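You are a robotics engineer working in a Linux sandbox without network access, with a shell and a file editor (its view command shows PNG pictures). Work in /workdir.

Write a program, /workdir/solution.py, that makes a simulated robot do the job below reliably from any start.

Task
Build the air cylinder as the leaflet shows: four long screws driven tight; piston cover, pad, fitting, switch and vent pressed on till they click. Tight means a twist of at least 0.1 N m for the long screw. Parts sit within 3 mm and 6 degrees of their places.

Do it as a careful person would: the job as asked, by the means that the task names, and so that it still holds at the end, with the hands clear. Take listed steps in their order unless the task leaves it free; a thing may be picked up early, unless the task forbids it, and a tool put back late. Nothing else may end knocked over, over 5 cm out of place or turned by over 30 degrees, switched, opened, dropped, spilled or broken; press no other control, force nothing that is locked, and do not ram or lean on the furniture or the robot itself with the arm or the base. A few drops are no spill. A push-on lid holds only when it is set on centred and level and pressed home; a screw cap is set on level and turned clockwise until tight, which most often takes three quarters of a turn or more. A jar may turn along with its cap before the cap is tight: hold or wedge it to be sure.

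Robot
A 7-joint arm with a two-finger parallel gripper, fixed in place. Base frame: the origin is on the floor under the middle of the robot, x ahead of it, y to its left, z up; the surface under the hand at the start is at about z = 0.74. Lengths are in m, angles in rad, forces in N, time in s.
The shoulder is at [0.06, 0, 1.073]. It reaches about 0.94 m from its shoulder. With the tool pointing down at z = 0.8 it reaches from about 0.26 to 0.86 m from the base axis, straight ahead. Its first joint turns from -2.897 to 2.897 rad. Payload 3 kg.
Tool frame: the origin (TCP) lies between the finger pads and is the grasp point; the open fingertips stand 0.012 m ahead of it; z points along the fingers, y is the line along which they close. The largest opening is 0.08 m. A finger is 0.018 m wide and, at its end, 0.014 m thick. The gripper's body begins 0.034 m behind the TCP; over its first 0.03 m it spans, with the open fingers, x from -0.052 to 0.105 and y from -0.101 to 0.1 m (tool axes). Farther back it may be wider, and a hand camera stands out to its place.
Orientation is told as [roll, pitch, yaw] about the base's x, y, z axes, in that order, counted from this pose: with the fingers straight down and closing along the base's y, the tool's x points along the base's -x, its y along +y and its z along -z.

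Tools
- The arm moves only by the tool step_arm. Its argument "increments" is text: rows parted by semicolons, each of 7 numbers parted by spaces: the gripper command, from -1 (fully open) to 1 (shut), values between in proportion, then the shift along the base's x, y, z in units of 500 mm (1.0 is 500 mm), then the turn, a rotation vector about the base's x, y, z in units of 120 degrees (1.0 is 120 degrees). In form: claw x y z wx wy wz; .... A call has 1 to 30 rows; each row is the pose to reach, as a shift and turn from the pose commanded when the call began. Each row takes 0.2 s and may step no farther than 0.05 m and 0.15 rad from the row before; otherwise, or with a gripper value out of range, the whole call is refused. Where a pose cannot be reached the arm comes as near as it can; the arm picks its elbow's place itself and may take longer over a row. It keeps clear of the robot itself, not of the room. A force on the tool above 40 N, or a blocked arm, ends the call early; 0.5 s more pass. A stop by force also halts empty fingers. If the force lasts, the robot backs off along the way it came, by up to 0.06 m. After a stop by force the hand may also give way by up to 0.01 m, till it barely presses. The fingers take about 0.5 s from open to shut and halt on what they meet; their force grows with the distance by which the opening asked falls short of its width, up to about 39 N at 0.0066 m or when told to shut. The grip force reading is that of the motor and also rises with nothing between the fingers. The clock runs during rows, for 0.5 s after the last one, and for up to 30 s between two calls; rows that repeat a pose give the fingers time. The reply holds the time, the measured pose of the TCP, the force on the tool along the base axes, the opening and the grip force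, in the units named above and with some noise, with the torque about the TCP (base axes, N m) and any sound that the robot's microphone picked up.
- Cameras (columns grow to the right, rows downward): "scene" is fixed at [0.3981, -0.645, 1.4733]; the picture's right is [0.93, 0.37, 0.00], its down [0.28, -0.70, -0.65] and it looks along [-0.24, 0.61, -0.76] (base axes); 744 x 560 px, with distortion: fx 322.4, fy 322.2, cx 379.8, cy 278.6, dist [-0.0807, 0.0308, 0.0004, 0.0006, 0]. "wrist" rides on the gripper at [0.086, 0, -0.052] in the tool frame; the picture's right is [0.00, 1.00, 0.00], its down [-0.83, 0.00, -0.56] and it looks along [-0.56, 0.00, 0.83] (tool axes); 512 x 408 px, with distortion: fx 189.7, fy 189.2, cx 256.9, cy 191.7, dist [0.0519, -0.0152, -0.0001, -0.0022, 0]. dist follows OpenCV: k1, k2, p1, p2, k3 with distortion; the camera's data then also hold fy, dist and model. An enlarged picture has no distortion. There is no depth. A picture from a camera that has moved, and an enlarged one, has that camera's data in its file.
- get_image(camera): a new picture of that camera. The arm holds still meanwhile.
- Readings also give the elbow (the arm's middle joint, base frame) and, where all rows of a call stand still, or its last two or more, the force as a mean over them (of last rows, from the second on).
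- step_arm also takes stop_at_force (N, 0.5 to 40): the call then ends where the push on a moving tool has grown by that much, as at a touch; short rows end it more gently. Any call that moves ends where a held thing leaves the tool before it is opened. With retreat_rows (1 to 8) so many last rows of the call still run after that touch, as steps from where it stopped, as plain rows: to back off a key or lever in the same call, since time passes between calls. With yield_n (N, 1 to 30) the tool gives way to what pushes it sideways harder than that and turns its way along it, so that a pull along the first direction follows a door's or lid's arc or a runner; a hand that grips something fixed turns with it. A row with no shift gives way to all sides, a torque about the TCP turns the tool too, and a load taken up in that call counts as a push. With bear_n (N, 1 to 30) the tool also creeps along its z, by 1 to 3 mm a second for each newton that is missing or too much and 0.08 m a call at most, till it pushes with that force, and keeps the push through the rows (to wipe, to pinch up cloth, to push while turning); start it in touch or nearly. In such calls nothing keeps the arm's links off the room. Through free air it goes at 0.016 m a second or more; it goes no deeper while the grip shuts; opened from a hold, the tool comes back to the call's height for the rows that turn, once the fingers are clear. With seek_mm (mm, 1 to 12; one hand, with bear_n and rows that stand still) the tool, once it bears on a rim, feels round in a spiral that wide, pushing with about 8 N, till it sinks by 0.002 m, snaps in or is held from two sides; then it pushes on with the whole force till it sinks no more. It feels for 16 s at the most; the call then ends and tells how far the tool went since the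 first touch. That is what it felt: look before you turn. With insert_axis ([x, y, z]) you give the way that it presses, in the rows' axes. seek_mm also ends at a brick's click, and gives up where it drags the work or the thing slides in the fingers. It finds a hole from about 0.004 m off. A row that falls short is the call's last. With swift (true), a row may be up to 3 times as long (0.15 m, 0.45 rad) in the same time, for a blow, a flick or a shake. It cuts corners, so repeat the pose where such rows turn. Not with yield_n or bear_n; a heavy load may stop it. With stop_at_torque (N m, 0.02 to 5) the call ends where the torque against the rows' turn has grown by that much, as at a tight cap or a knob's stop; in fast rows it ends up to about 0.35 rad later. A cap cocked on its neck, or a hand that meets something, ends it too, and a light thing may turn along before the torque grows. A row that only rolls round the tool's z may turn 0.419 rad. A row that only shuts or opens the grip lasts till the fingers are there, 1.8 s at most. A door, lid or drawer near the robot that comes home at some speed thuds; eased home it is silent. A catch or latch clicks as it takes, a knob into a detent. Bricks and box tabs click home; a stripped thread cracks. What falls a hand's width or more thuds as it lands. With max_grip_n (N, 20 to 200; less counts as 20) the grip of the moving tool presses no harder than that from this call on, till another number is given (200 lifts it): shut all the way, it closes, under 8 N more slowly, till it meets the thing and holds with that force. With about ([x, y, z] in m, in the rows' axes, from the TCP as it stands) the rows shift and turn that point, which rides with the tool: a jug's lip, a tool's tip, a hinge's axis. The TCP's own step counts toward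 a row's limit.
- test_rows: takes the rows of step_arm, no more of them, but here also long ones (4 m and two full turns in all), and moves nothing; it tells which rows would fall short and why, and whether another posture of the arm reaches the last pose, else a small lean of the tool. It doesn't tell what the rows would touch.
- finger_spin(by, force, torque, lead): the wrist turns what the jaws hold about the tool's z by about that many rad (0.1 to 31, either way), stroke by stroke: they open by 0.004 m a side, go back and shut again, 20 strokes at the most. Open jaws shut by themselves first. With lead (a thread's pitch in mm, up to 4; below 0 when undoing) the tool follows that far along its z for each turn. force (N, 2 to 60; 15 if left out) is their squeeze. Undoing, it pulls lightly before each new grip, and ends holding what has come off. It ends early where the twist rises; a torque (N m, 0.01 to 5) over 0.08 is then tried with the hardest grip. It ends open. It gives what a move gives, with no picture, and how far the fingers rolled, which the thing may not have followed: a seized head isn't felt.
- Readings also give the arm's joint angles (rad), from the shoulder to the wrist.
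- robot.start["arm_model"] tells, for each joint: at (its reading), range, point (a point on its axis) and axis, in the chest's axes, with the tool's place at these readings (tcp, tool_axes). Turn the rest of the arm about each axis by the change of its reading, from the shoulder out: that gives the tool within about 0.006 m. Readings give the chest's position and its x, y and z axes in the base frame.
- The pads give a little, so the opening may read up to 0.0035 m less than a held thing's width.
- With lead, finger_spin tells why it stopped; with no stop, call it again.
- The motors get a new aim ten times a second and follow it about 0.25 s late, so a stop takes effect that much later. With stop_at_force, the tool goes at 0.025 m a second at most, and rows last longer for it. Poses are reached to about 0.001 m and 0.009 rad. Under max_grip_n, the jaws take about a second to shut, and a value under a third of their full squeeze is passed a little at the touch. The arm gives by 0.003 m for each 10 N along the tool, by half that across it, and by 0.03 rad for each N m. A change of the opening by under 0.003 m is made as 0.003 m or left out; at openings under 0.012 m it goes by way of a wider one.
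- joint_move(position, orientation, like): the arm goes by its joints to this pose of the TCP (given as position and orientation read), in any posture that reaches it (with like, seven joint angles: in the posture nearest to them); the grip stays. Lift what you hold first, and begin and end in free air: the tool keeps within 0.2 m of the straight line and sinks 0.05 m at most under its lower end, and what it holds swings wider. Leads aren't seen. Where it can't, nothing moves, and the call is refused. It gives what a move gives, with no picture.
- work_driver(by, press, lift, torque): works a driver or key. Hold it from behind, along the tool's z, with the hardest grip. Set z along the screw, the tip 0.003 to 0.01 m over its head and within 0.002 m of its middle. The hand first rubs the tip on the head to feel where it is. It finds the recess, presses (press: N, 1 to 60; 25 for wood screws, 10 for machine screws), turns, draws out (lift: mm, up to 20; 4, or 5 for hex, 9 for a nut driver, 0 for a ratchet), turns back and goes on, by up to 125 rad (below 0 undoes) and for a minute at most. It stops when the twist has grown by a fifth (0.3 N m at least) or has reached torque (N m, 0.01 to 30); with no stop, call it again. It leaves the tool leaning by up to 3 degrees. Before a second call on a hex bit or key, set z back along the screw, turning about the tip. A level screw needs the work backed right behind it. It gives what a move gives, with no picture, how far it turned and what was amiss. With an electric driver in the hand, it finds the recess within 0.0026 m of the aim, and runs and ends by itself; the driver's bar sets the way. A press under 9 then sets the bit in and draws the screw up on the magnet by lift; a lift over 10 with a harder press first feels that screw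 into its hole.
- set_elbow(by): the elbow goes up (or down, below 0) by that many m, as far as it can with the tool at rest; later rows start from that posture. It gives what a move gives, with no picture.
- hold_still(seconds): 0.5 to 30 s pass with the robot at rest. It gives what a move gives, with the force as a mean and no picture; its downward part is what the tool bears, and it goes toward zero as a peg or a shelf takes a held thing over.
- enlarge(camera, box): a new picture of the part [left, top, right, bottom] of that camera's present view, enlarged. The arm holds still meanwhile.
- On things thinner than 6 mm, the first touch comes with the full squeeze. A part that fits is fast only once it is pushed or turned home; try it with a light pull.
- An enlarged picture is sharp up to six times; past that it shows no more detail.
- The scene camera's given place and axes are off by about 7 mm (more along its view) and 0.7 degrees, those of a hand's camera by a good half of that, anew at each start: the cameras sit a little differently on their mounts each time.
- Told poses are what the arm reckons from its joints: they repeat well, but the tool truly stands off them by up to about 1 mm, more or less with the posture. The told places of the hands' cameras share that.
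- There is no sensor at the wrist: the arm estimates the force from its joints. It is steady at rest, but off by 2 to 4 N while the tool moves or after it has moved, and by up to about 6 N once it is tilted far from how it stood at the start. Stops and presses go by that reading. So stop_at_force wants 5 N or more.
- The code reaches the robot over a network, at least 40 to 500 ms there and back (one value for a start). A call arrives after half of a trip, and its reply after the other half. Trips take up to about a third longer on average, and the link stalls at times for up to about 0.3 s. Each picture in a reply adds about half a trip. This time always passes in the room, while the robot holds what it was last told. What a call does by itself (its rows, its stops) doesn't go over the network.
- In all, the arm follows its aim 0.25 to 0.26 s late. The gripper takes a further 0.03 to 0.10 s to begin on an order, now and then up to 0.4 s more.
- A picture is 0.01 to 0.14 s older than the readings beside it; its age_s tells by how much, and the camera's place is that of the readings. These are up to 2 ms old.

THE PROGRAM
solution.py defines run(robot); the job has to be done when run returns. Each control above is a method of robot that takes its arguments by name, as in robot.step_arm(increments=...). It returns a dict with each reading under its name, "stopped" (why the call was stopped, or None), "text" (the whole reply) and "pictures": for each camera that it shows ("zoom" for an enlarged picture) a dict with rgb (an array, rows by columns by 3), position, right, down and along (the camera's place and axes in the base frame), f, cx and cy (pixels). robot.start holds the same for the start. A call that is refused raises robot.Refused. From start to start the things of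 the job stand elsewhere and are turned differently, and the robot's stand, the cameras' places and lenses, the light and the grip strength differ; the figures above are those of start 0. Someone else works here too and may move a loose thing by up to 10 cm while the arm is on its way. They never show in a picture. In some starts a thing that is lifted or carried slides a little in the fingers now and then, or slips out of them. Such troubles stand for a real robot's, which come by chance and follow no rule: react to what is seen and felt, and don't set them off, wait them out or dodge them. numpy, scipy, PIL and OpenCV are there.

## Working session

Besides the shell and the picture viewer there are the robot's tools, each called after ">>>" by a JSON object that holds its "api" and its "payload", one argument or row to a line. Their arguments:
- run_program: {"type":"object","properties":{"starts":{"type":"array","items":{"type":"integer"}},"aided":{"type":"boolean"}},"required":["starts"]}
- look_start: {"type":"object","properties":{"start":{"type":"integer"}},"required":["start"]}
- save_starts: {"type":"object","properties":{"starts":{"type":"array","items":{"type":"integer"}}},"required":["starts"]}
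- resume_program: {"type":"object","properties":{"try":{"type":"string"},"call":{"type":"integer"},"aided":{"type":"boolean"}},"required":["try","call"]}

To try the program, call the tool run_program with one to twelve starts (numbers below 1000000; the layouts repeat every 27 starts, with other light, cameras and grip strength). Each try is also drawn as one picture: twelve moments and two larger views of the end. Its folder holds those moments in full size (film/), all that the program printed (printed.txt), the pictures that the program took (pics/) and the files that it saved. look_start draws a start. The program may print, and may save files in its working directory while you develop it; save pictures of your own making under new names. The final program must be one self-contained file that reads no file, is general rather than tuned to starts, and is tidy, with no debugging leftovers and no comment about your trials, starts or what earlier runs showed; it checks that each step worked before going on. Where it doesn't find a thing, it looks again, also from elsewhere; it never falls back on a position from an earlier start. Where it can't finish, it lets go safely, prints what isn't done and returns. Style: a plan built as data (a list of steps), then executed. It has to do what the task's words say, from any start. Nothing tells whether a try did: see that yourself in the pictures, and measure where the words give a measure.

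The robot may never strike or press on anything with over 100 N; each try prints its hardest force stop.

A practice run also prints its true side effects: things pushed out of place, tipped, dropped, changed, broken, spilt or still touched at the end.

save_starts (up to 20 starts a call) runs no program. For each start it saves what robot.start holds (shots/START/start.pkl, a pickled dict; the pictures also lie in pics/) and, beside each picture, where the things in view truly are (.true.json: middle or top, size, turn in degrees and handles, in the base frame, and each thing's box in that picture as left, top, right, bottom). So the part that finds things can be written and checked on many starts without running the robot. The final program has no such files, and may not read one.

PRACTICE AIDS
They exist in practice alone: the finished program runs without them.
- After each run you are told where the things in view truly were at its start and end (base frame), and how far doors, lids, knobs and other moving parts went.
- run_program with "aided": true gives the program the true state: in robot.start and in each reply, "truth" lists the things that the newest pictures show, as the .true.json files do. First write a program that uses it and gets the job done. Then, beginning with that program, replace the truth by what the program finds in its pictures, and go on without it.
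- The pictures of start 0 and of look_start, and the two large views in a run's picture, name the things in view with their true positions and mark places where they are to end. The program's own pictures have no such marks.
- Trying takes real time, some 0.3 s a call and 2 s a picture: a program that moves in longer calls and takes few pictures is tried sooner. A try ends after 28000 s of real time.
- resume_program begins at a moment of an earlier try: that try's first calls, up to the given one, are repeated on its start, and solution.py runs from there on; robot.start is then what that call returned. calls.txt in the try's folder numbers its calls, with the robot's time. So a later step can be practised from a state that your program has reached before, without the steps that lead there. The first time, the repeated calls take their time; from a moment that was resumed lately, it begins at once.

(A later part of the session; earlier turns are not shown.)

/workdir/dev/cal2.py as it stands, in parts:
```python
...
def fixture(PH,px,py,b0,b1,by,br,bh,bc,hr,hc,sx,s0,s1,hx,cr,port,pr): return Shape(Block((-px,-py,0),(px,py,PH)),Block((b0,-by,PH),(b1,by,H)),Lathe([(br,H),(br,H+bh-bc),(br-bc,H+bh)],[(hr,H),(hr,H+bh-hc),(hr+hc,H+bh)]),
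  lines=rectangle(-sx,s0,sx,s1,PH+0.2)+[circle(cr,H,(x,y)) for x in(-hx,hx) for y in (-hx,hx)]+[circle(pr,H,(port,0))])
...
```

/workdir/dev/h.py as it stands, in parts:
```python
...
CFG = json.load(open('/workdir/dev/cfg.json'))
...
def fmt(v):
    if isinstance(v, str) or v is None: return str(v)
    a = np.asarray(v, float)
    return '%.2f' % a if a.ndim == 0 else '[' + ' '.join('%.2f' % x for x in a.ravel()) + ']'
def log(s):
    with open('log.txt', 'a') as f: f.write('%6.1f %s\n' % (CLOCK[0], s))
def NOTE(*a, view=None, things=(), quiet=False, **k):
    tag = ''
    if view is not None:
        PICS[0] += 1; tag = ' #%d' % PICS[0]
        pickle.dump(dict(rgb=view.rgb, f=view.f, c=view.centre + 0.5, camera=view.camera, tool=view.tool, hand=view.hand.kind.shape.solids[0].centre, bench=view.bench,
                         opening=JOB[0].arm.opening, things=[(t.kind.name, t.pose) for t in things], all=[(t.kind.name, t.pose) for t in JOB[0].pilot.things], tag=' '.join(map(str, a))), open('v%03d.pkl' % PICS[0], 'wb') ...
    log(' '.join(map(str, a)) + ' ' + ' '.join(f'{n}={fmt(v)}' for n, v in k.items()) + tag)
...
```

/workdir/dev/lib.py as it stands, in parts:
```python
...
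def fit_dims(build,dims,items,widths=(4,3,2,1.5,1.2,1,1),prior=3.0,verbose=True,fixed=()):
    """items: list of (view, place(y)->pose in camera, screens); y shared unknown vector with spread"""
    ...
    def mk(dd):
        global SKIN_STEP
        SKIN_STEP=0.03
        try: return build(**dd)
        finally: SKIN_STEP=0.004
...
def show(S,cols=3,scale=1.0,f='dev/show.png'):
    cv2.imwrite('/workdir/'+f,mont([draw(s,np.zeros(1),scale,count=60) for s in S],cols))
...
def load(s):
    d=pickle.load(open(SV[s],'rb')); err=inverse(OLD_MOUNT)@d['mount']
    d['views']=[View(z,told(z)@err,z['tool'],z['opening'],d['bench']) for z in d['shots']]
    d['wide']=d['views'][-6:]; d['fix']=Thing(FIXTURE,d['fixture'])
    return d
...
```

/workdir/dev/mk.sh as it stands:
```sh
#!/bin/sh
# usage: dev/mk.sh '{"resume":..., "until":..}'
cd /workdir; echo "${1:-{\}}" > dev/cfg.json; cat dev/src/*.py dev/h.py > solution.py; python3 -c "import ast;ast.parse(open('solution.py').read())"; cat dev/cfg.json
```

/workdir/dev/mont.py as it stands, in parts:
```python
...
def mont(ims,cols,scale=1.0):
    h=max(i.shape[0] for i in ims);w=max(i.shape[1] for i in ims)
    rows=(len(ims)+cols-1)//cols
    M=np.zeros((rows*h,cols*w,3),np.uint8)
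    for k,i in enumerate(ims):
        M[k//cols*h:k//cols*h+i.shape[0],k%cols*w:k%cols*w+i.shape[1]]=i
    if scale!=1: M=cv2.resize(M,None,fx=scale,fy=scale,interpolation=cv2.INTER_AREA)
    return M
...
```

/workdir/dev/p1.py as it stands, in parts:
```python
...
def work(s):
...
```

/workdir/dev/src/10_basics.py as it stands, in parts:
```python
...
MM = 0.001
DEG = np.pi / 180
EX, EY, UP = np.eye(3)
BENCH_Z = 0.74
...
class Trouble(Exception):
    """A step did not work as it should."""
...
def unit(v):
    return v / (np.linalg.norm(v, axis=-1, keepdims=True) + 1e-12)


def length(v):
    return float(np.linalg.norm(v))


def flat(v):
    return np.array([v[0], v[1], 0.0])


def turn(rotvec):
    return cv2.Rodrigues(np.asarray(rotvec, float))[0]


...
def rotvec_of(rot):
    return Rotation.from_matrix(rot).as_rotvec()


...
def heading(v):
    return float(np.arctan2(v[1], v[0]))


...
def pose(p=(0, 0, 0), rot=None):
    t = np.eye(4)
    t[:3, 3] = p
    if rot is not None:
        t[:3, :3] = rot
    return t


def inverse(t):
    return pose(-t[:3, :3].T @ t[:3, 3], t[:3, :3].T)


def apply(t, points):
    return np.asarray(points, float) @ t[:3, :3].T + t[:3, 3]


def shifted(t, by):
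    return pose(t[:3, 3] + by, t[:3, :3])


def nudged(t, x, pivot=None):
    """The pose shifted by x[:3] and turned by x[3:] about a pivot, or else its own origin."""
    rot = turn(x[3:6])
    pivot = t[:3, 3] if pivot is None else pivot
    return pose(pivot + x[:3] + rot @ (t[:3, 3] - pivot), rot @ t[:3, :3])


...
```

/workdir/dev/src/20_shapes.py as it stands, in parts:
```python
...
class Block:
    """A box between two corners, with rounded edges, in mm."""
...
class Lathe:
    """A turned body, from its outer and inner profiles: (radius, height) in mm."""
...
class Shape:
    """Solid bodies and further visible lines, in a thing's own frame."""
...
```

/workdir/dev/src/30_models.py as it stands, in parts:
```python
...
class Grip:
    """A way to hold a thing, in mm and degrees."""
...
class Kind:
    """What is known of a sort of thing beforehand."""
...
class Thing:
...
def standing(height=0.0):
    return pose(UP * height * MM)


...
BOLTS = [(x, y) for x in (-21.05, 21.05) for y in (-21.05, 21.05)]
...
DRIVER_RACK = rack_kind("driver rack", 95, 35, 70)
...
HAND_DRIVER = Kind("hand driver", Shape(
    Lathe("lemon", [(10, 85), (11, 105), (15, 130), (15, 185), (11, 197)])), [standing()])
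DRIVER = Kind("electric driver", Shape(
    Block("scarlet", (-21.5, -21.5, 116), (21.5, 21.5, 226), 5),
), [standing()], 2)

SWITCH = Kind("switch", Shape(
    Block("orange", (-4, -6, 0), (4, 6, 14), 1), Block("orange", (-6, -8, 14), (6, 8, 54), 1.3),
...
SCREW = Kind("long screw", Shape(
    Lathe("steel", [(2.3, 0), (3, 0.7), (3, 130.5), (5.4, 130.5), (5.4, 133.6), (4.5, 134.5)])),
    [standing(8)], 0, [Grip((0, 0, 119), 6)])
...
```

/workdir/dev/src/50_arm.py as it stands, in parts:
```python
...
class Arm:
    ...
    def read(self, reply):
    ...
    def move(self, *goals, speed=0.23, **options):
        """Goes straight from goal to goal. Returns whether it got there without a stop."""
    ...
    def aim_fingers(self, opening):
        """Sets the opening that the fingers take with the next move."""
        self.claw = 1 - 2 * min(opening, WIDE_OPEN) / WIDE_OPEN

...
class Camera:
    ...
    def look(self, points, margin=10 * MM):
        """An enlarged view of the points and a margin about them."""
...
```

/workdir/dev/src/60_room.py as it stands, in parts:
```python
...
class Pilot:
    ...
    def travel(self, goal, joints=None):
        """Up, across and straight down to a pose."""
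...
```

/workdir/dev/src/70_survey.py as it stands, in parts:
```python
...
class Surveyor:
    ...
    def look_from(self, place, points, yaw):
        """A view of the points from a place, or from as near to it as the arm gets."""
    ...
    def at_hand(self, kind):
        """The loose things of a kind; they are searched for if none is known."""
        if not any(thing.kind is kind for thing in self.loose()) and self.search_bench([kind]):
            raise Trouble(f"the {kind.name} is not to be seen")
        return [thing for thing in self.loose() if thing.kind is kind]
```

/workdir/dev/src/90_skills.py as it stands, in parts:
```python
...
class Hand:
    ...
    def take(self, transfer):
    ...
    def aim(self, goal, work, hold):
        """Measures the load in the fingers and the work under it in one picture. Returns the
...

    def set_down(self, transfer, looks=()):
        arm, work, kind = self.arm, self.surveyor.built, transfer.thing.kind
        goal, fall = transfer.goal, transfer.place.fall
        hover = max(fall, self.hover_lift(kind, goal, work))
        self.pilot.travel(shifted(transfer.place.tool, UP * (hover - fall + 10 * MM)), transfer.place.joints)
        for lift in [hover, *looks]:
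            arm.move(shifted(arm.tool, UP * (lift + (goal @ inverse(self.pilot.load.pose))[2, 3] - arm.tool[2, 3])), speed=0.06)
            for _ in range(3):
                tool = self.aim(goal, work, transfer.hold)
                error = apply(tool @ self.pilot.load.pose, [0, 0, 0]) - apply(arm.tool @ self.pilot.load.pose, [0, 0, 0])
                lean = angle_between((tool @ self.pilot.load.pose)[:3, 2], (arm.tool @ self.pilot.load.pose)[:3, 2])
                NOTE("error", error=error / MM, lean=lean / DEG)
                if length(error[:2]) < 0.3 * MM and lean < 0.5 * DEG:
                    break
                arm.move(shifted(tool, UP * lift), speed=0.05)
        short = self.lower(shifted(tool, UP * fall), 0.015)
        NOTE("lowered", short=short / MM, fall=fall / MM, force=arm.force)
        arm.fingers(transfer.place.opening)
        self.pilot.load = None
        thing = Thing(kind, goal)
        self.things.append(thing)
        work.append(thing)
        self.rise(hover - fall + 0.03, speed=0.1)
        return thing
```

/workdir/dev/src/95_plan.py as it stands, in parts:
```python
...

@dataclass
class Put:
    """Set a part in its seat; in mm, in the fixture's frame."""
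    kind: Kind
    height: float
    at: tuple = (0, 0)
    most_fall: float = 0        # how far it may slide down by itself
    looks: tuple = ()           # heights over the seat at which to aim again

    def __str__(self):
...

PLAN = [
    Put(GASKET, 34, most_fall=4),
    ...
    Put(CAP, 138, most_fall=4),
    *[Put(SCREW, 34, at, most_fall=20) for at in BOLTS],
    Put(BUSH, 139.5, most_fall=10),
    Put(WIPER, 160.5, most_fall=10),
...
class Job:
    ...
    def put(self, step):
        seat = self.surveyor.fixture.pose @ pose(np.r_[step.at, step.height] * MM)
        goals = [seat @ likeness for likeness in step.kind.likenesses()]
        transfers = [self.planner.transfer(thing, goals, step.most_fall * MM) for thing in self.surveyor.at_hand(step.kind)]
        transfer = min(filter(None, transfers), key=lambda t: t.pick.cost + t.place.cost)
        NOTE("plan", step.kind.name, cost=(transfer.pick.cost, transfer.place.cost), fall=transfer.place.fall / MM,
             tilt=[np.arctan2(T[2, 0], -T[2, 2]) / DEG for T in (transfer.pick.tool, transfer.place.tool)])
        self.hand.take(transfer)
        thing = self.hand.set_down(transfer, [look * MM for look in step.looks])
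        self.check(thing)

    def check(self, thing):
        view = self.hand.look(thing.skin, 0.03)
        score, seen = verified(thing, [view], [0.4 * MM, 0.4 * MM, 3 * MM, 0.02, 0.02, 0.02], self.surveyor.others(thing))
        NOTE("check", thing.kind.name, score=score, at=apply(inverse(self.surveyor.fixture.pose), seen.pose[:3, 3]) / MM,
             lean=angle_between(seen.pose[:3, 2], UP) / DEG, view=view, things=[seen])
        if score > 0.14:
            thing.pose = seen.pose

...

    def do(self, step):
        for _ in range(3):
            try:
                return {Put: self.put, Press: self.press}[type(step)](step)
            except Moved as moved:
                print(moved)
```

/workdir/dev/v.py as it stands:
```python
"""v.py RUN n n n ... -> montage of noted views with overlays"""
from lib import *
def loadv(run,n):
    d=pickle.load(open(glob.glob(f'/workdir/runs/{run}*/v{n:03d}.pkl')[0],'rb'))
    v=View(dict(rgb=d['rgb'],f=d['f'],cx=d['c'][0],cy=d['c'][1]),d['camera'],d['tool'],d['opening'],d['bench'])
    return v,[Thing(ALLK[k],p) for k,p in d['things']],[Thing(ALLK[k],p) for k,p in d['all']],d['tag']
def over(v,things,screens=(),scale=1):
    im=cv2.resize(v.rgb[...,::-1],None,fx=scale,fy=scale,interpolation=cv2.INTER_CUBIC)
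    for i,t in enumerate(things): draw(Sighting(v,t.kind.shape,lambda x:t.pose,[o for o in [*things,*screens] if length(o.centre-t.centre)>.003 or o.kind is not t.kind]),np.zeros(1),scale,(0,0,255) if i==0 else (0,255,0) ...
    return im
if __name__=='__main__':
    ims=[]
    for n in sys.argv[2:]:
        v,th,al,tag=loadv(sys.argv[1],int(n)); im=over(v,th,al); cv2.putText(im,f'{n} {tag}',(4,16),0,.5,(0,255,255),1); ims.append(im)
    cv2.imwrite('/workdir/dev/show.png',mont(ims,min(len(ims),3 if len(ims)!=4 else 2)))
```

```bash
cd /workdir; grep -v "  confirm" runs/019_start13/log.txt | cut -c1-150
```

```text
   0.0 == STATE 7 call 159: put the magnet in its place
   0.0 plan magnet cost=[0.01 3.47] fall=102.97 tilt=[0.03 -0.00]
 220.5 take magnet score=0.39 shift=[-0.09 -0.07 0.31] tilt=0.29 #1
 224.9 grip short=-0.17 opening=34.90 width=37.10
 226.3 lifted opening=34.90 force=[0.10 1.40 -0.20]
 233.0 aim support=0.73 x=[-0.01 -0.39 -0.15 -0.08 -0.19 0.00] shift=[0.19 -0.30 0.26] borne=0.37 #2
 233.0 error error=[0.74 -0.36 -141.71] lean=0.30
 234.3 aim support=0.73 x=[-0.02 -0.38 -0.15 -0.07 -0.19 0.00] shift=[0.15 -0.29 0.21] borne=0.41 #3
 234.3 error error=[-0.18 0.27 -140.63] lean=0.28
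 235.5 aim support=0.73 x=[0.00 -0.38 -0.16 -0.07 -0.17 0.00] shift=[-0.05 -0.12 0.04] borne=0.33 #4
 235.5 error error=[0.01 0.46 -141.61] lean=0.50
 240.0 lowered short=-0.71 fall=102.97 force=[-1.60 0.10 0.40]
 242.4 check magnet score=0.33 at=[0.72 -0.07 57.33] lean=0.31 #5
 242.4 == STATE 8 call 181: put the seal in its place
 242.4 plan seal cost=[0.02 3.27] fall=94.97 tilt=[0.00 -0.00]
 249.6 take seal score=0.41 shift=[0.52 0.88 0.07] tilt=0.18 #6
 253.5 grip short=-0.68 opening=37.80 width=39.30
 254.9 lifted opening=37.80 force=[-1.60 0.50 1.10]
 262.8 aim support=0.70 x=[0.01 -0.32 -0.69 0.37 -0.39 -0.00] shift=[-0.18 0.13 -0.18] borne=0.29 #7
 262.8 error error=[-0.23 0.11 -133.49] lean=0.83
 264.1 aim support=0.70 x=[-0.02 -0.31 -0.65 0.39 -0.45 0.01] shift=[-0.16 0.11 -0.13] borne=0.31 #8
 264.1 error error=[-0.21 0.09 -133.53] lean=0.26
 267.7 lowered short=0.04 fall=94.97 force=[-0.80 -1.80 2.60]
 270.1 check seal score=0.60 at=[0.49 -0.09 65.45] lean=0.46 #9
 270.1 == STATE 9 call 200: put the piston cover in its place
 270.1 plan piston cover cost=[0.18 2.90] fall=85.97 tilt=[0.01 -0.00]
 275.6 take piston cover score=0.36 shift=[-0.94 -1.20 -0.07] tilt=1.07 #10
 280.7 grip short=-0.04 opening=35.50 width=37.10
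 282.1 lifted opening=35.50 force=[-0.80 -0.40 0.30]
 287.5 aim support=0.47 x=[-0.25 -0.40 -0.52 0.08 -0.50 -0.00] shift=[0.05 0.59 -0.24] borne=0.21 #11
 287.5 error error=[-0.21 0.58 -124.98] lean=0.99
 288.8 aim support=0.50 x=[-0.23 -0.40 -0.53 0.06 -0.54 -0.00] shift=[0.17 -0.04 0.13] borne=0.42 #12
 288.8 error error=[0.15 -0.48 -123.48] lean=0.32
 290.2 aim support=0.48 x=[-0.26 -0.38 -0.51 0.08 -0.54 -0.00] shift=[-0.35 0.28 -0.45] borne=0.21 #13
 290.2 error error=[-0.23 0.23 -124.87] lean=0.20
 294.6 lowered short=-0.17 fall=85.97 force=[0.80 0.70 2.30]
 297.4 check piston cover score=0.56 at=[0.10 -0.20 74.74] lean=0.28 #14
 297.4 == STATE 10 call 222: press the piston cover home
 297.4 press plan cost=3.65 tilt=-62.00
 304.0 press aim score=0.00 shift=[0.00 0.00 0.00] #15
 307.4 pressing dz=0.83 force=[-2.10 2.60 3.80]
 308.5 pressing dz=-0.57 force=[-1.10 1.50 6.60]
 309.5 pressing dz=-0.77 force=[-3.00 0.90 15.10]
 310.5    step_arm: stopped=None F=[-2.10 2.10 19.50] heard=snap
 310.5 pressing dz=-1.67 force=[-2.10 2.10 19.50]
 311.7 check piston cover score=0.20 at=[0.20 0.06 73.37] lean=0.74 #16
 311.7 == STATE 11 call 232: put the spring in its place
 311.7 plan spring cost=[0.23 2.27] fall=49.97 tilt=[0.07 0.00]
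 322.6 take spring score=0.27 shift=[0.56 -0.00 -1.38] tilt=0.37 #17
 326.4 grip short=0.02 opening=25.00 width=25.00
 327.9 lifted opening=25.00 force=[-2.20 1.20 1.50]
 333.8 aim support=0.36 x=[2.10 -0.66 -1.68 0.23 0.51 0.00] shift=[0.46 -0.70 0.01] borne=0.35 #18
 333.8 error error=[2.61 0.93 -117.32] lean=0.61
 335.1 aim support=0.36 x=[-0.44 -0.40 1.79 -0.07 -0.05 -0.00] shift=[0.20 -0.28 0.08] borne=0.42 #19
 335.1 error error=[-2.15 -1.73 -112.71] lean=0.70
 336.3 aim support=0.35 x=[1.89 -0.67 -1.53 0.22 0.38 0.00] shift=[0.36 -0.37 0.09] borne=0.40 #20
 336.3 error error=[1.16 1.92 -119.00] lean=0.47
 342.8 lowered short=0.38 fall=49.97 force=[-0.40 1.60 2.40]
 345.7 check spring score=0.37 at=[0.29 -0.10 83.77] lean=0.52 #21
 345.7 == STATE 12 call 256: put the bumper in its place
 345.7 plan bumper cost=[0.20 1.61] fall=29.97 tilt=[0.02 -0.00]
 350.6 take bumper score=0.29 shift=[0.23 0.38 0.44] tilt=0.85 #22
 355.1 grip short=-0.33 opening=29.00 width=30.10
 356.5 lifted opening=29.00 force=[-1.70 0.40 2.30]
 362.2 aim support=0.46 x=[1.33 -0.42 -0.99 0.20 -1.67 -0.01] shift=[0.01 -0.46 0.02] borne=0.34 #23
 362.2 error error=[0.77 -0.46 -77.70] lean=1.83
 363.4 aim support=0.47 x=[1.34 -0.43 -0.99 0.20 -1.65 -0.01] shift=[0.05 -0.38 0.05] borne=0.44 #24
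 363.4 error error=[0.21 0.08 -75.36] lean=0.06
 367.7 lowered short=-0.55 fall=29.97 force=[-1.50 0.90 2.10]
 370.2 check bumper score=0.35 at=[0.29 -0.26 122.86] lean=0.10 #25
 370.2 == STATE 13 call 275: put the barrel in its place
 370.2 plan barrel cost=[0.03 1.46] fall=24.40 tilt=[9.85 10.00]
 376.1 take barrel score=0.54 shift=[-0.11 0.65 -0.54] tilt=0.28 #26
 382.0 grip short=-0.14 opening=46.80 width=48.00
 383.4 lifted opening=46.80 force=[-0.90 0.70 -2.00]
 389.5 aim support=0.67 x=[1.04 -0.35 -0.04 -0.05 -0.02 -0.01] shift=[0.56 -0.21 -0.10] borne=0.50 #27
 389.5 error error=[-0.52 -0.40 -159.68] lean=0.15
 390.9 aim support=0.67 x=[1.02 -0.33 -0.03 -0.06 -0.02 -0.01] shift=[0.62 0.08 -0.10] borne=0.49 #28
 390.9 error error=[-0.25 0.47 -160.47] lean=0.15
 392.2 aim support=0.68 x=[1.00 -0.34 -0.03 -0.06 -0.04 -0.01] shift=[0.54 -0.23 -0.06] borne=0.50 #29
 392.2 error error=[0.04 -0.23 -159.29] lean=0.21
 395.4 aim support=0.67 x=[1.04 -0.34 -0.05 0.03 0.12 0.01] shift=[0.18 0.14 -0.39] borne=0.56 #30
 395.4 error error=[-0.70 -0.47 -50.77] lean=0.44
 396.8 aim support=0.68 x=[1.07 -0.33 -0.06 0.03 0.14 0.01] shift=[0.31 0.53 -0.29] borne=0.58 #31
 396.8 error error=[-0.19 -0.23 -49.89] lean=0.37
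 399.8 lowered short=0.01 fall=24.40 force=[-1.30 0.40 1.50]
 403.2 check barrel score=0.47 at=[0.42 -0.22 37.21] lean=0.06 #32
 403.2 == STATE 14 call 300: put the front cap in its place
 403.2 plan front cap cost=[2.14 0.70] fall=2.02 tilt=[-20.24 -20.00]
 414.9 take front cap score=0.38 shift=[-0.41 -0.25 0.21] tilt=0.51 #33
 419.3 grip short=0.41 opening=57.80 width=57.60
 420.7 lifted opening=57.80 force=[-1.10 0.40 -1.10]
 431.3 aim support=0.58 x=[-0.75 -0.16 -0.03 0.04 0.10 -0.13] shift=[0.53 0.37 0.30] borne=0.47 #34
 431.3 error error=[-0.82 -0.13 -64.75] lean=0.20
 432.6 aim support=0.60 x=[-1.20 0.06 0.29 0.17 0.04 0.13] shift=[0.54 0.23 0.38] borne=0.48 #35
 432.6 error error=[0.31 -0.25 -65.89] lean=0.23
 434.0 aim support=0.59 x=[-1.11 -0.03 0.22 0.14 0.08 0.12] shift=[0.61 0.21 0.26] borne=0.46 #36
 434.0 error error=[0.23 -0.38 -66.27] lean=0.47
 440.3 lowered short=0.57 fall=2.02 force=[-1.50 1.60 2.50]
 443.0 check front cap score=0.53 at=[0.46 -0.10 137.58] lean=0.51 #37
 443.0 == STATE 15 call 326: put the long screw in its place
 443.0 plan long screw cost=[0.00 1.20] fall=17.86 tilt=[-0.17 0.00]
 449.3 take long screw score=0.35 shift=[0.41 0.24 -0.05] tilt=0.14 #38
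 453.1 grip short=0.30 opening=4.00 width=6.00
 454.6 lifted opening=4.00 force=[0.10 -0.90 0.20]
 459.6 aim support=0.57 x=[0.46 -0.28 0.52 -0.04 0.12 0.00] shift=[0.37 -0.33 -0.27] borne=0.56 #39
 459.6 error error=[0.36 0.40 -128.51] lean=0.10
 461.0 aim support=0.60 x=[0.47 -0.26 0.53 -0.00 0.11 -0.00] shift=[0.28 -0.27 -0.29] borne=0.57 #40
 461.0 error error=[0.31 0.55 -128.51] lean=0.14
 462.3 aim support=0.59 x=[0.49 -0.27 0.51 -0.01 0.16 0.00] shift=[0.36 -0.37 -0.19] borne=0.55 #41
 462.3 error error=[-0.48 -1.16 -129.52] lean=0.39
 472.4 lowered short=-0.38 fall=17.86 force=[-0.20 -0.20 0.70]
 475.9 check long screw score=0.62 at=[-20.66 -20.85 32.81] lean=0.40 #42
 475.9 == STATE 16 call 349: put the long screw in its place
 475.9 plan long screw cost=[0.01 1.19] fall=17.80 tilt=[-0.07 0.00]
 483.1 take long screw score=0.61 shift=[0.07 0.35 -0.25] tilt=0.19 #43
 486.9 grip short=-0.23 opening=4.00 width=6.00
 488.4 lifted opening=4.00 force=[-1.00 -0.10 0.30]
 494.3 aim support=0.61 x=[-0.20 -0.31 -0.23 0.02 0.21 -0.00] shift=[-0.05 0.03 -0.22] borne=0.51 #44
 494.3 error error=[-1.57 0.85 -129.16] lean=0.45
 495.7 aim support=0.61 x=[-0.19 -0.33 -0.23 0.02 0.24 -0.00] shift=[0.19 0.15 -0.08] borne=0.53 #45
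 495.7 error error=[0.63 0.88 -129.20] lean=0.19
 497.0 aim support=0.60 x=[-0.20 -0.33 -0.22 0.02 0.28 -0.00] shift=[-0.10 0.05 -0.27] borne=0.52 #46
 497.0 error error=[-0.18 -0.40 -128.15] lean=0.25
 507.2 lowered short=0.33 fall=17.80 force=[-2.00 0.70 2.00]
 510.5 check long screw score=0.36 at=[-21.19 21.39 32.51] lean=0.34 #47
 510.5 == STATE 17 call 372: put the long screw in its place
 510.5 plan long screw cost=[0.60 1.19] fall=17.57 tilt=[-0.22 0.00]
 515.7 take long screw score=0.40 shift=[-0.01 -0.01 0.44] tilt=0.13 #48
 519.5 grip short=-0.35 opening=4.00 width=6.00
 520.9 lifted opening=4.00 force=[-0.30 1.10 -1.30]
 526.1 aim support=0.60 x=[-0.13 -0.31 0.17 -0.09 0.05 -0.00] shift=[-0.20 0.49 -0.12] borne=0.55 #49
 526.1 error error=[-0.00 1.57 -128.01] lean=0.36
 527.5 aim support=0.59 x=[-0.03 -0.32 0.18 -0.10 0.01 -0.00] shift=[-0.15 0.39 -0.03] borne=0.56 #50
 527.5 error error=[-1.57 0.20 -128.84] lean=0.41
 528.9 aim support=0.56 x=[-0.13 -0.30 0.13 -0.09 -0.01 -0.00] shift=[-0.42 0.63 0.10] borne=0.54 #51
 528.9 error error=[0.07 -0.73 -128.75] lean=0.22
 539.0 lowered short=0.70 fall=17.57 force=[0.80 -0.70 2.60]
 542.8 check long screw score=0.50 at=[20.68 -21.01 32.52] lean=0.38 #52
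 542.8 == STATE 18 call 395: put the long screw in its place
 542.8 plan long screw cost=[0.00 1.21] fall=17.44 tilt=[-0.23 -0.00]
 547.9 take long screw score=0.44 shift=[0.23 0.42 -0.33] tilt=0.22 #53
 552.4 grip short=-0.43 opening=4.00 width=6.00
 553.8 lifted opening=4.00 force=[-0.30 0.80 1.20]
 560.0 aim support=0.65 x=[-0.38 -0.35 -0.54 0.04 0.24 0.00] shift=[-0.68 0.67 -0.22] borne=0.53 #54
 560.0 error error=[-1.09 0.53 -129.55] lean=0.47
 561.4 aim support=0.63 x=[-0.37 -0.34 -0.54 0.03 0.22 0.00] shift=[-0.56 0.83 -0.23] borne=0.51 #55
 561.4 error error=[0.50 0.20 -128.57] lean=0.26
 562.9 aim support=0.64 x=[-0.33 -0.36 -0.56 0.04 0.30 0.00] shift=[-0.71 0.80 -0.33] borne=0.50 #56
 562.9 error error=[-0.76 -0.31 -128.09] lean=0.28
 573.1 lowered short=0.15 fall=17.44 force=[-1.40 0.00 2.70]
 576.4 check long screw score=0.21 at=[21.79 21.23 32.24] lean=0.71 #57
 576.4 == STATE 19 call 418: end
```

```bash
cd /workdir
cat > dev/x1.py <<'EOF'
sv=job.surveyor
d=[t for t in sv.things if t.kind is DRIVER][0]; h=[t for t in sv.things if t.kind is HAND_DRIVER][0]
rack=[t for t in sv.things if t.kind is DRIVER_RACK][0]
job.arm.aim_fingers(0.08)
F=rack.pose
out=unit(flat(d.centre-job.pilot.chain.shoulder))
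log('rack in fixture '+fmt(apply(inverse(sv.fixture.pose),F[:3,3])/MM)+' yaw %.0f'%(heading((inverse(sv.fixture.pose)@F)[:3,0])/DEG)+' driver '+fmt(apply(inverse(F),d.pose[:3,3])/MM))
for az,dist,hz in [(-35,0.22,0.25),(0,0.24,0.25),(40,0.22,0.25),(80,0.2,0.28),(-75,0.2,0.28),(0,0.06,0.38)]:
    way=turn(UP*az*DEG)@out
    place=flat(d.centre)-way*dist+UP*(BENCH_Z+hz)
    pts=apply(d.pose,np.array([[0,0,60],[0,0,230],[25,25,150],[-25,-25,150]])*MM)
    try:
        v=sv.look_from(place,pts,heading(way)); NOTE('driver',az,view=v,things=[d,rack,h])
        v=job.camera.look(apply(d.pose,np.array([[0,0,65],[0,0,130]])*MM),12*MM); NOTE('nose',az,view=v,things=[d,rack,h])
        v=job.camera.look(apply(h.pose,np.array([[0,0,65],[0,0,200]])*MM),12*MM); NOTE('hand',az,view=v,things=[d,rack,h])
    except Trouble as e: log(str(e))
EOF
dev/mk.sh '{"resume":"/workdir/runs/018_start13/state00.pkl","until":0,"exec":"/workdir/dev/x1.py"}'
```

```text
{"resume":"/workdir/runs/018_start13/state00.pkl","until":0,"exec":"/workdir/dev/x1.py"}
```

>>> {"api": "resume_program", "payload": {
  "try": "018_start13",
  "call": 22
}}

```text
start 13: the program ran to its end; ended at 56 s after 27 calls; force stops 0; side effects: none; picture: runs/020_start13/film.png
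truly, at the start (base frame, m): piston rod middle [0.293, 0.468, 0.818], turned 32.0 degrees; piston seal middle [0.537, 0.091, 0.744], turned 116.0 degrees; magnet ring middle [0.207, 0.54, 0.744], turned 31.0 degrees; piston seal middle [0.385, 0.362, 0.744], turned 58.0 degrees; return spring middle [0.219, 0.468, 0.76], turned -128.0 degrees; bumper ring middle [0.254, 0.377, 0.744], turned 121.0 degrees; barrel gasket middle [0.395, 0.246, 0.758], turned -55.0 degrees; cylinder barrel middle [0.67, 0.311, 0.79], turned -172.0 degrees; front cap middle [0.477, 0.171, 0.752], turned -130.0 degrees; rod bush middle [0.774, 0.151, 0.751], turned -40.0 degrees; wiper ring middle [0.84, -0.138, 0.744], turned 92.0 degrees; piston cover middle [0.363, 0.65, 0.744], turned -148.0 degrees; stopper pad middle [0.867, -0.214, 0.751], turned 110.0 degrees; air fitting middle [0.32, 0.594, 0.748], turned -167.0 degrees; vent filter middle [0.344, 0.448, 0.748], turned -139.0 degrees; piston switch middle [0.489, 0.425, 0.775], turned -58.0 degrees
truly, at the end (base frame, m): piston rod middle [0.293, 0.468, 0.818], turned 32.0 degrees; piston seal middle [0.537, 0.091, 0.744], turned 116.0 degrees; magnet ring middle [0.207, 0.54, 0.744], turned 31.0 degrees; piston seal middle [0.385, 0.362, 0.744], turned 58.0 degrees; return spring middle [0.219, 0.468, 0.76], turned -128.0 degrees; bumper ring middle [0.254, 0.377, 0.744], turned 121.0 degrees; barrel gasket middle [0.395, 0.246, 0.758], turned -55.0 degrees; cylinder barrel middle [0.67, 0.311, 0.79], turned -172.0 degrees; front cap middle [0.477, 0.171, 0.752], turned -130.0 degrees; rod bush middle [0.774, 0.151, 0.751], turned -40.0 degrees; wiper ring middle [0.84, -0.138, 0.744], turned 92.0 degrees; piston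 cover middle [0.363, 0.65, 0.744], turned -148.0 degrees; stopper pad middle [0.867, -0.214, 0.751], turned 110.0 degrees; air fitting middle [0.32, 0.594, 0.748], turned -167.0 degrees; vent filter middle [0.344, 0.448, 0.748], turned -139.0 degrees; piston switch middle [0.489, 0.425, 0.775], turned -58.0 degrees
real 31 s
```

```bash
cd /workdir; cat runs/020_start13/log.txt; python3 dev/v.py 020 1 2 3 4 5 6 7 8 9
```

```text
   0.0 rack in fixture [363.11 44.76 0.44] yaw -177 driver [43.00 0.00 0.00]
  32.3 driver -35  #1
  32.3 nose -35  #2
  32.3 hand -35  #3
  37.3 driver 0  #4
  37.3 nose 0  #5
  37.3 hand 0  #6
  40.1 driver 40  #7
  40.1 nose 40  #8
  40.1 hand 40  #9
  43.0 driver 80  #10
  43.0 nose 80  #11
  43.0 hand 80  #12
  51.7 driver -75  #13
  51.7 nose -75  #14
  51.7 hand -75  #15
  55.1 driver 0  #16
  55.1 nose 0  #17
  55.1 hand 0  #18
  55.1 == STATE 0 call 49: end
```

View /workdir/dev/show.png

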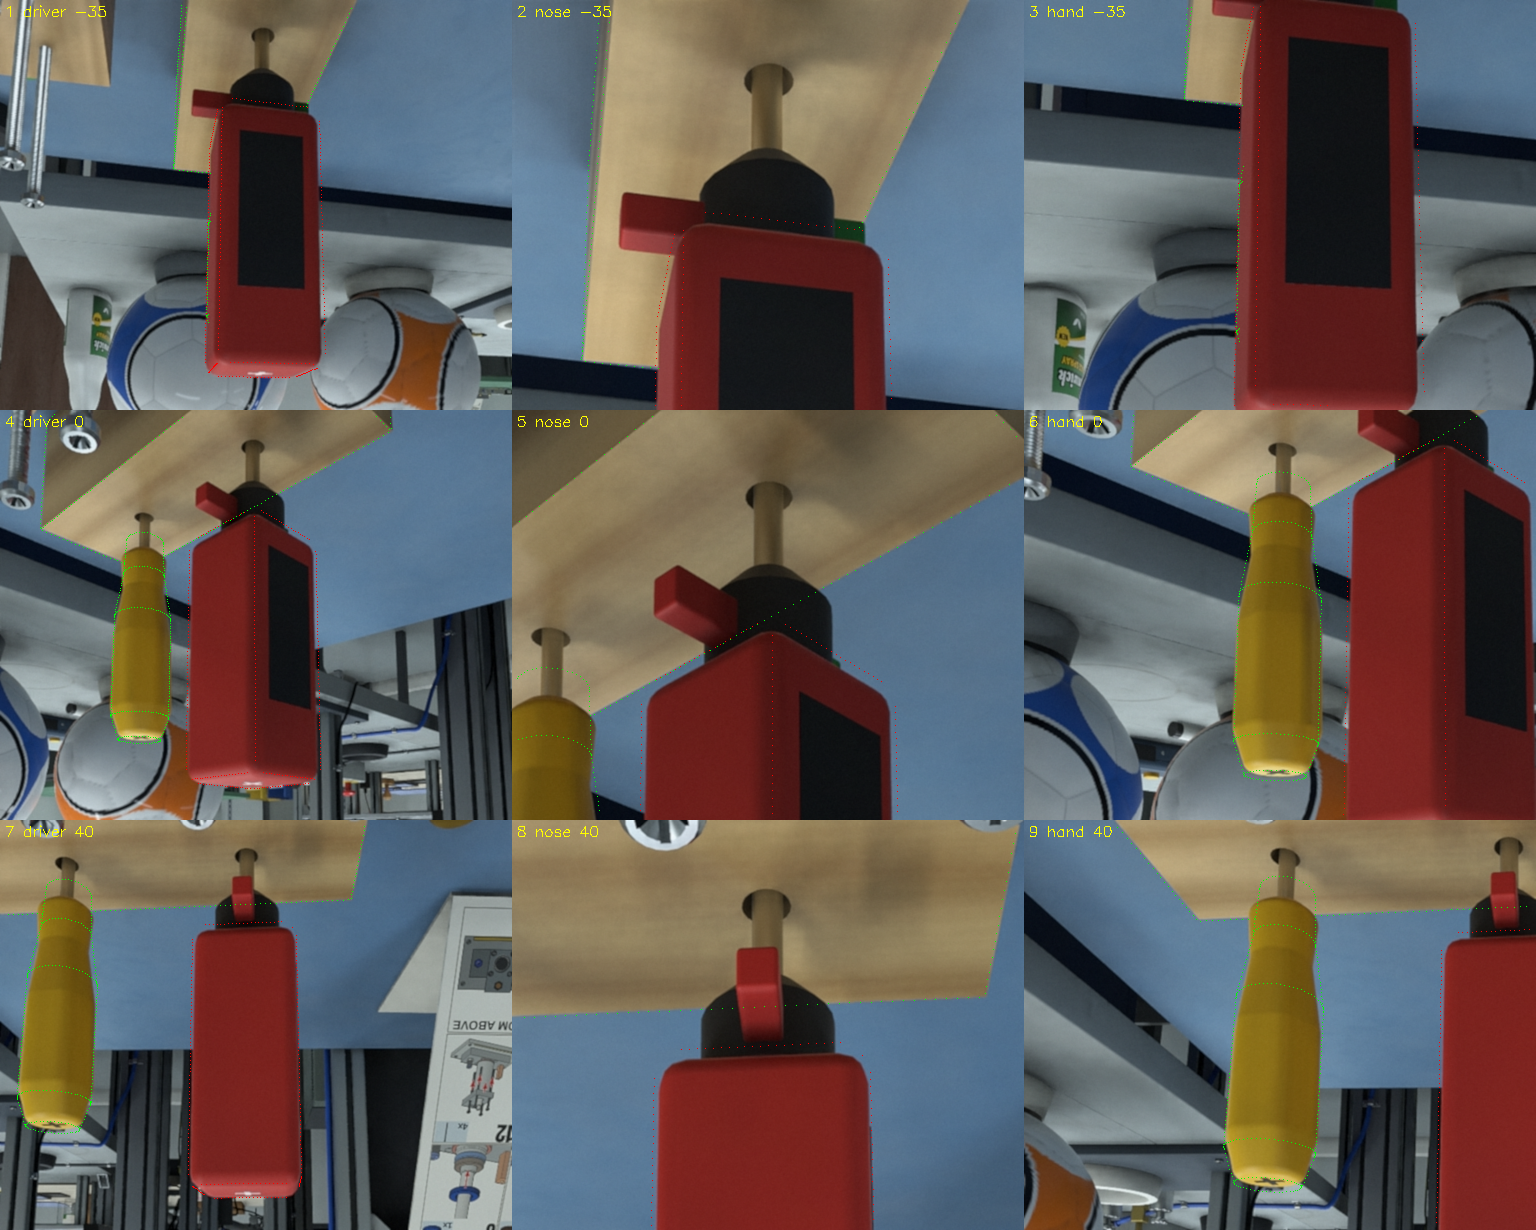

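```bash
cd /workdir; cat > dev/t.py <<'EOF'
from v import *
V=[loadv('020',n) for n in (1,2,4,5,7,8,10,11,13,14,16,17)]
d=V[0][1][0]; rack=V[0][1][1]; h=V[0][1][2]
def build(hx,hy,z0,z1,rd,rs,zc0,zc1,rn,rc,b0,b1,bw,bz0,bz1,pw,p0,p1):
    L=[]
    for sx in (-1,1):
        c=MM*np.array([[sx*hx,-pw,p0],[sx*hx,pw,p0],[sx*hx,pw,p1],[sx*hx,-pw,p1]]); L+=[c[[i,(i+1)%4]] for i in range(4)]
    return Shape(Block('scarlet',(-hx,-hy,z0),(hx,hy,z1),rd),Lathe('black',[(rc,zc0),(rn,zc1),(rn,z0)]),Lathe('steel',[(rs,70),(rs,zc0)],edges=False),Block('scarlet',(-bw,b0,bz0),(bw,b1,bz1),0.8),lines=L)
dims=dict(hx=20.5,hy=20.5,z0=119,z1=226,rd=4,rs=3.1,zc0=92,zc1=102,rn=14,rc=5,b0=-21,b1=32,bw=4,bz0=105,bz1=114,pw=12,p0=132,p1=197)
items=[(v,(lambda y,v=v:inverse(v.camera)@nudged(d.pose,y,apply(d.pose,[0,0,.07]))),[]) for v,_,_,_ in V]
dd,y,S=fit_dims(build,dims,(items,[2e-3,2e-3,1e-5,.03,.03,.03]),widths=(8,6,4,3,2,1.5,1.2,1,1))
K=Kind('x',build(**dd),[]); T=Thing(K,nudged(d.pose,y,apply(d.pose,[0,0,.07])))
cv2.imwrite('dev/show.png',mont([over(V[i][0],[T]) for i in (0,1,6,7,8,10)],3))
print(apply(inverse(rack.pose),T.pose[:3,3])/MM, rotvec_of(rack.pose[:3,:3].T@T.pose[:3,:3])/DEG)
EOF
python3 dev/t.py
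```

```text
sup 0.52 hx=21.06(0.03) hy=20.95(0.05) z0=117.16(0.08) z1=226.11(0.07) rd=6.56(0.16) rs=3.33(0.05) zc0=92.68(1.51) zc1=99.45(0.10) rn=14.28(0.06) rc=4.37(2.26) b0=-18.66(0.11) b1=31.65(0.34) bw=4.19(0.09) bz0=104.06(0.13) bz1=112.11(0.14) pw=12.98(0.04) p0=131.40(0.07) p1=195.47(0.11) | y [ 0.1   0.24 -0.    6.26 -2.39 -0.63]
[43.2542 -0.6831  0.001 ] [ -0.2186   0.5619 179.9615]
```

View /workdir/dev/show.png

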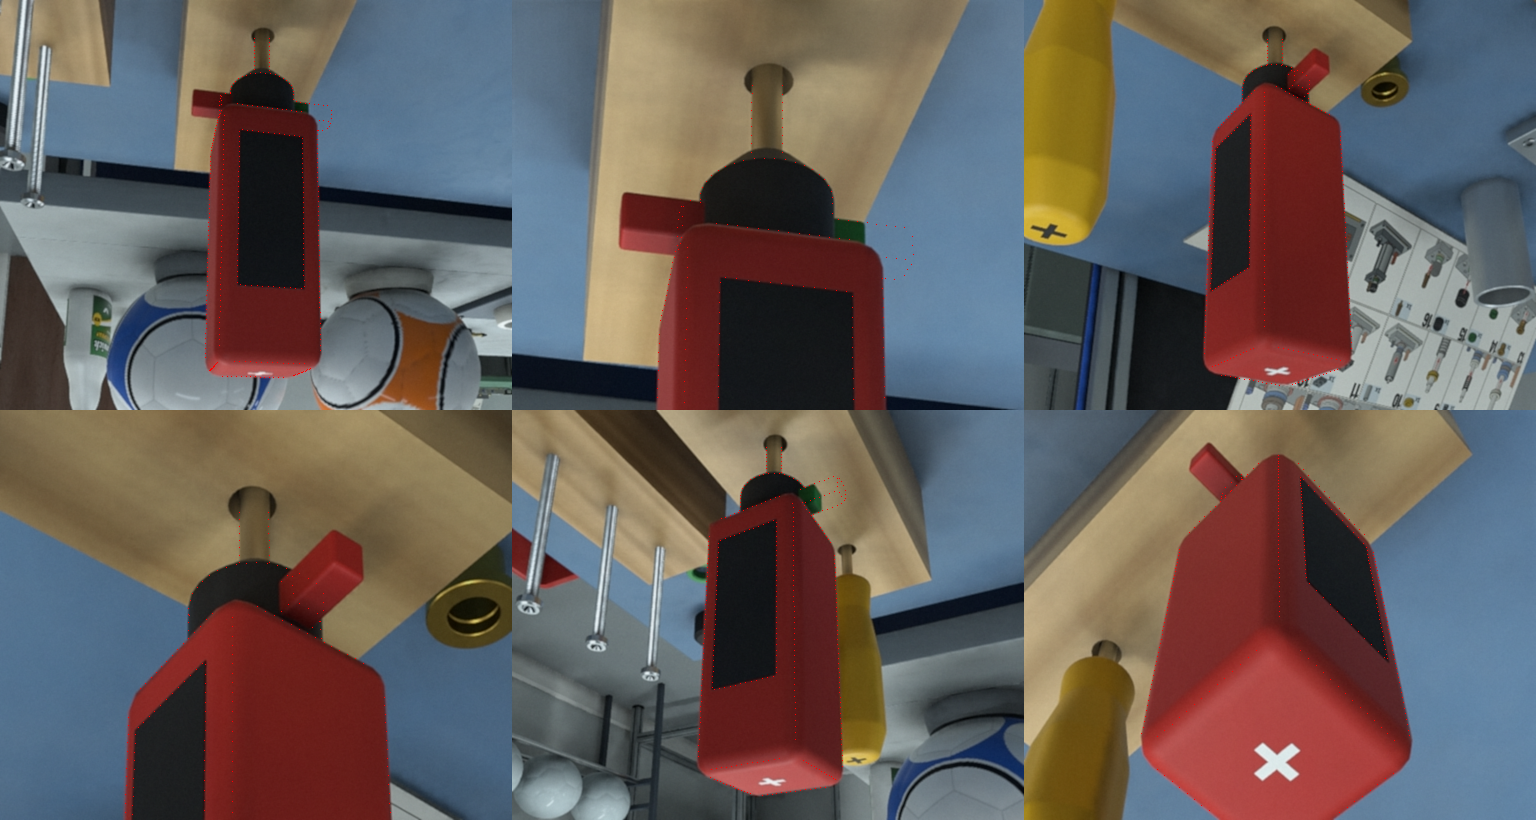

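```bash
cd /workdir; python3 - <<'EOF'
p='dev/src/30_models.py'; s=open(p).read()
a=s.index('DRIVER = Kind("electric driver"'); b=s.index('SWITCH = Kind(')
s=s[:a]+'''BIT_TIP = 8
DRIVER = Kind("electric driver", Shape(
    Lathe("steel", [(0.8, BIT_TIP), (3.3, BIT_TIP + 5), (3.3, 92)], edges=False),
    Lathe("black", [(4.5, 92), (14.2, 99.5), (14.2, 117)]),
    Block("scarlet", (-4, -32, 104), (4, 0, 112), 0.8),
    Block("scarlet", (-21, -21, 117), (21, 21, 226), 6.5),
    lines=[MM * np.array([[x, y, 131.4], [x, y, 195.5]]) for x in (-21.05, 21.05) for y in (-13, 13)]
    + [MM * np.array([[x, -13, z], [x, 13, z]]) for x in (-21.05, 21.05) for z in (131.4, 195.5)],
), [standing()], 1, [Grip((0, 0, 206), 42, spins=(0, 90, 180, 270))])

'''+s[b:]
open(p,'w').write(s)
p='dev/src/90_skills.py'; s=open(p).read()
s=s.replace("def set_down(self, transfer, looks=()):\n        arm, work, kind = self.arm, self.surveyor.built, transfer.thing.kind","def set_down(self, transfer, work, looks=()):\n        arm, kind = self.arm, transfer.thing.kind")
s=s.replace("        work.append(thing)\n","")
open(p,'w').write(s)
p='dev/src/95_plan.py'; s=open(p).read()
s=s.replace("thing = self.hand.set_down(transfer, [look * MM for look in step.looks])","thing = self.hand.set_down(transfer, self.surveyor.built, [look * MM for look in step.looks])\n        self.surveyor.built.append(thing)")
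s=s.replace("PLAN = [",'''@dataclass
class Drive:
    """Drive the screws tight, and put the driver back."""

    def __str__(self):
        return "drive the long screws tight"


PLAN = [''').replace("for at in BOLTS],\n","for at in BOLTS], Drive(),\n").replace("Press: self.press}","Press: self.press, Drive: self.drive}")
s=s.replace("    def do(self, step):",'''    def drive(self, step):
        arm, hand, built = self.arm, self.hand, self.surveyor.built
        driver = self.surveyor.at_hand(DRIVER)[0]
        screws = [thing for thing in built if thing.kind is SCREW]
        frame = self.surveyor.fixture.pose
        over = frame @ pose(UP * (0.2 - BIT_TIP * MM))
        transfer = self.planner.transfer(driver, [over @ pose(rot=turn(UP * a * DEG)) for a in range(0, 360, 30)], 0)
        NOTE("plan", cost=(transfer.pick.cost, transfer.place.cost))
        hand.take(transfer)
        home = driver.pose
        self.pilot.travel(shifted(transfer.place.tool, UP * 0.02), transfer.place.joints)
        view = hand.look(apply(arm.tool @ transfer.hold, [0, 0, 0.02]), 0.02)
        NOTE("tip", view=view, things=[Thing(DRIVER, arm.tool @ transfer.hold)])
        if CFG.get("tip"):
            raise Trouble("tip")
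        for screw in screws:
            head = apply(screw.pose, UP * 134.5 * MM)
            goal = pose(head + UP * (6 - BIT_TIP) * MM, transfer.goal[:3, :3])
            tool = goal @ inverse(self.pilot.load.pose)
            arm.move(pose([*tool[:2, 3], arm.tool[2, 3]], tool[:3, :3]), shifted(tool, UP * 6 * MM), speed=0.1)
            for _ in range(3):
                tool = hand.aim(goal, built, transfer.hold)
                error = (tool @ self.pilot.load.pose)[:3, 3] - (arm.tool @ self.pilot.load.pose)[:3, 3]
                NOTE("error", error=error / MM)
                arm.move(tool, speed=0.05)
                if length(error[:2]) < 0.8 * MM:
                    break
            arm.read(arm.robot.work_driver(by=125, press=10, lift=4))
            NOTE("driven", dz=(arm.tool[2, 3] - tool[2, 3]) / MM, text=arm.text[arm.text.index("chest axes"):])
            arm.move(shifted(tool, UP * 0.035), speed=0.1)
            self.check(screw)
        back = replace(transfer, place=replace(transfer.pick, tool=home @ inverse(transfer.hold)))
        hand.set_down(back, [thing for thing in self.pilot.things if thing.kind is DRIVER_RACK])

    def do(self, step):''')
open(p,'w').write(s)
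EOF
dev/mk.sh '{"resume":"/workdir/runs/019_start13/state19.pkl","tip":1}'; tail -2 runs/019_start13/calls.txt
```

```text
{"resume":"/workdir/runs/019_start13/state19.pkl","tip":1}
417 576.4 s step_arm
418 576.5 s enlarge
```

>>> {"api": "resume_program", "payload": {
  "try": "019_start13",
  "call": 418
}}

```text
start 13: the program ran to its end; ended at 745 s after 103 calls; force stops 0; side effects: none; picture: runs/021_start13/film.png
truly, at the start (base frame, m): piston rod middle [0.293, 0.468, 0.818], turned 32.0 degrees; piston seal middle [0.537, 0.091, 0.744], turned 116.0 degrees; magnet ring middle [0.207, 0.54, 0.744], turned 31.0 degrees; piston seal middle [0.385, 0.362, 0.744], turned 58.0 degrees; return spring middle [0.219, 0.468, 0.76], turned -128.0 degrees; bumper ring middle [0.254, 0.377, 0.744], turned 121.0 degrees; barrel gasket middle [0.395, 0.246, 0.758], turned -55.0 degrees; cylinder barrel middle [0.67, 0.311, 0.79], turned -172.0 degrees; front cap middle [0.477, 0.171, 0.752], turned -130.0 degrees; rod bush middle [0.774, 0.151, 0.751], turned -40.0 degrees; wiper ring middle [0.84, -0.138, 0.744], turned 92.0 degrees; piston cover middle [0.363, 0.65, 0.744], turned -148.0 degrees; stopper pad middle [0.867, -0.214, 0.751], turned 110.0 degrees; air fitting middle [0.32, 0.594, 0.748], turned -167.0 degrees; vent filter middle [0.344, 0.448, 0.748], turned -139.0 degrees; piston switch middle [0.489, 0.425, 0.775], turned -58.0 degrees
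truly, at the end (base frame, m): piston rod middle [0.576, 0.251, 0.852], turned -6.0 degrees; barrel gasket middle [0.576, 0.251, 0.776], turned 16.0 degrees; cylinder barrel middle [0.576, 0.251, 0.828], turned -83.0 degrees; front cap middle [0.587, 0.262, 0.884], turned -45.0 degrees; rod bush middle [0.774, 0.151, 0.751], turned -40.0 degrees; wiper ring middle [0.84, -0.138, 0.744], turned 92.0 degrees; stopper pad middle [0.867, -0.214, 0.751], turned 110.0 degrees; air fitting middle [0.613, 0.214, 0.781], turned -136.0 degrees; vent filter middle [0.344, 0.448, 0.748], turned -139.0 degrees; piston switch middle [0.541, 0.286, 0.787], turned -45.0 degrees; long screw middle [0.547, 0.251, 0.839], turned -32.0 degrees; long screw middle [0.576, 0.221, 0.839], turned 32.0 degrees; long screw middle [0.606, 0.251, 0.839], turned -104.0 degrees; electric cross screwdriver middle [0.834, 0.052, 0.899], turned -42.0 degrees; way bar (green end pushed in: it drives in; red: o middle [0.83, 0.049, 0.848], slid to 0.005 (shut -0.005, open 0.005); cross screwdriver middle [0.895, -0.002, 0.841], turned -42.0 degrees
truly, parts that move: way bar (green end pushed in: it drives in; red: o slides from -5 (shut) to 5 (open) mm: 5 at the start, 5 to 5 on the way, 5 at the end
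EXC , in fit_edges
    x = search_edges(sightings, x, spread, np.random.default_rng(0))
  File "solution.py", line 594, in search_edges
    motion = np.concatenate([m for _, _, m in edges]) * spread
             ~~~~~~~~~~~~~~^^^^^^^^^^^^^^^^^^^^^^^^^^
ValueError: need at least one array to concatenate

real 247 s
```

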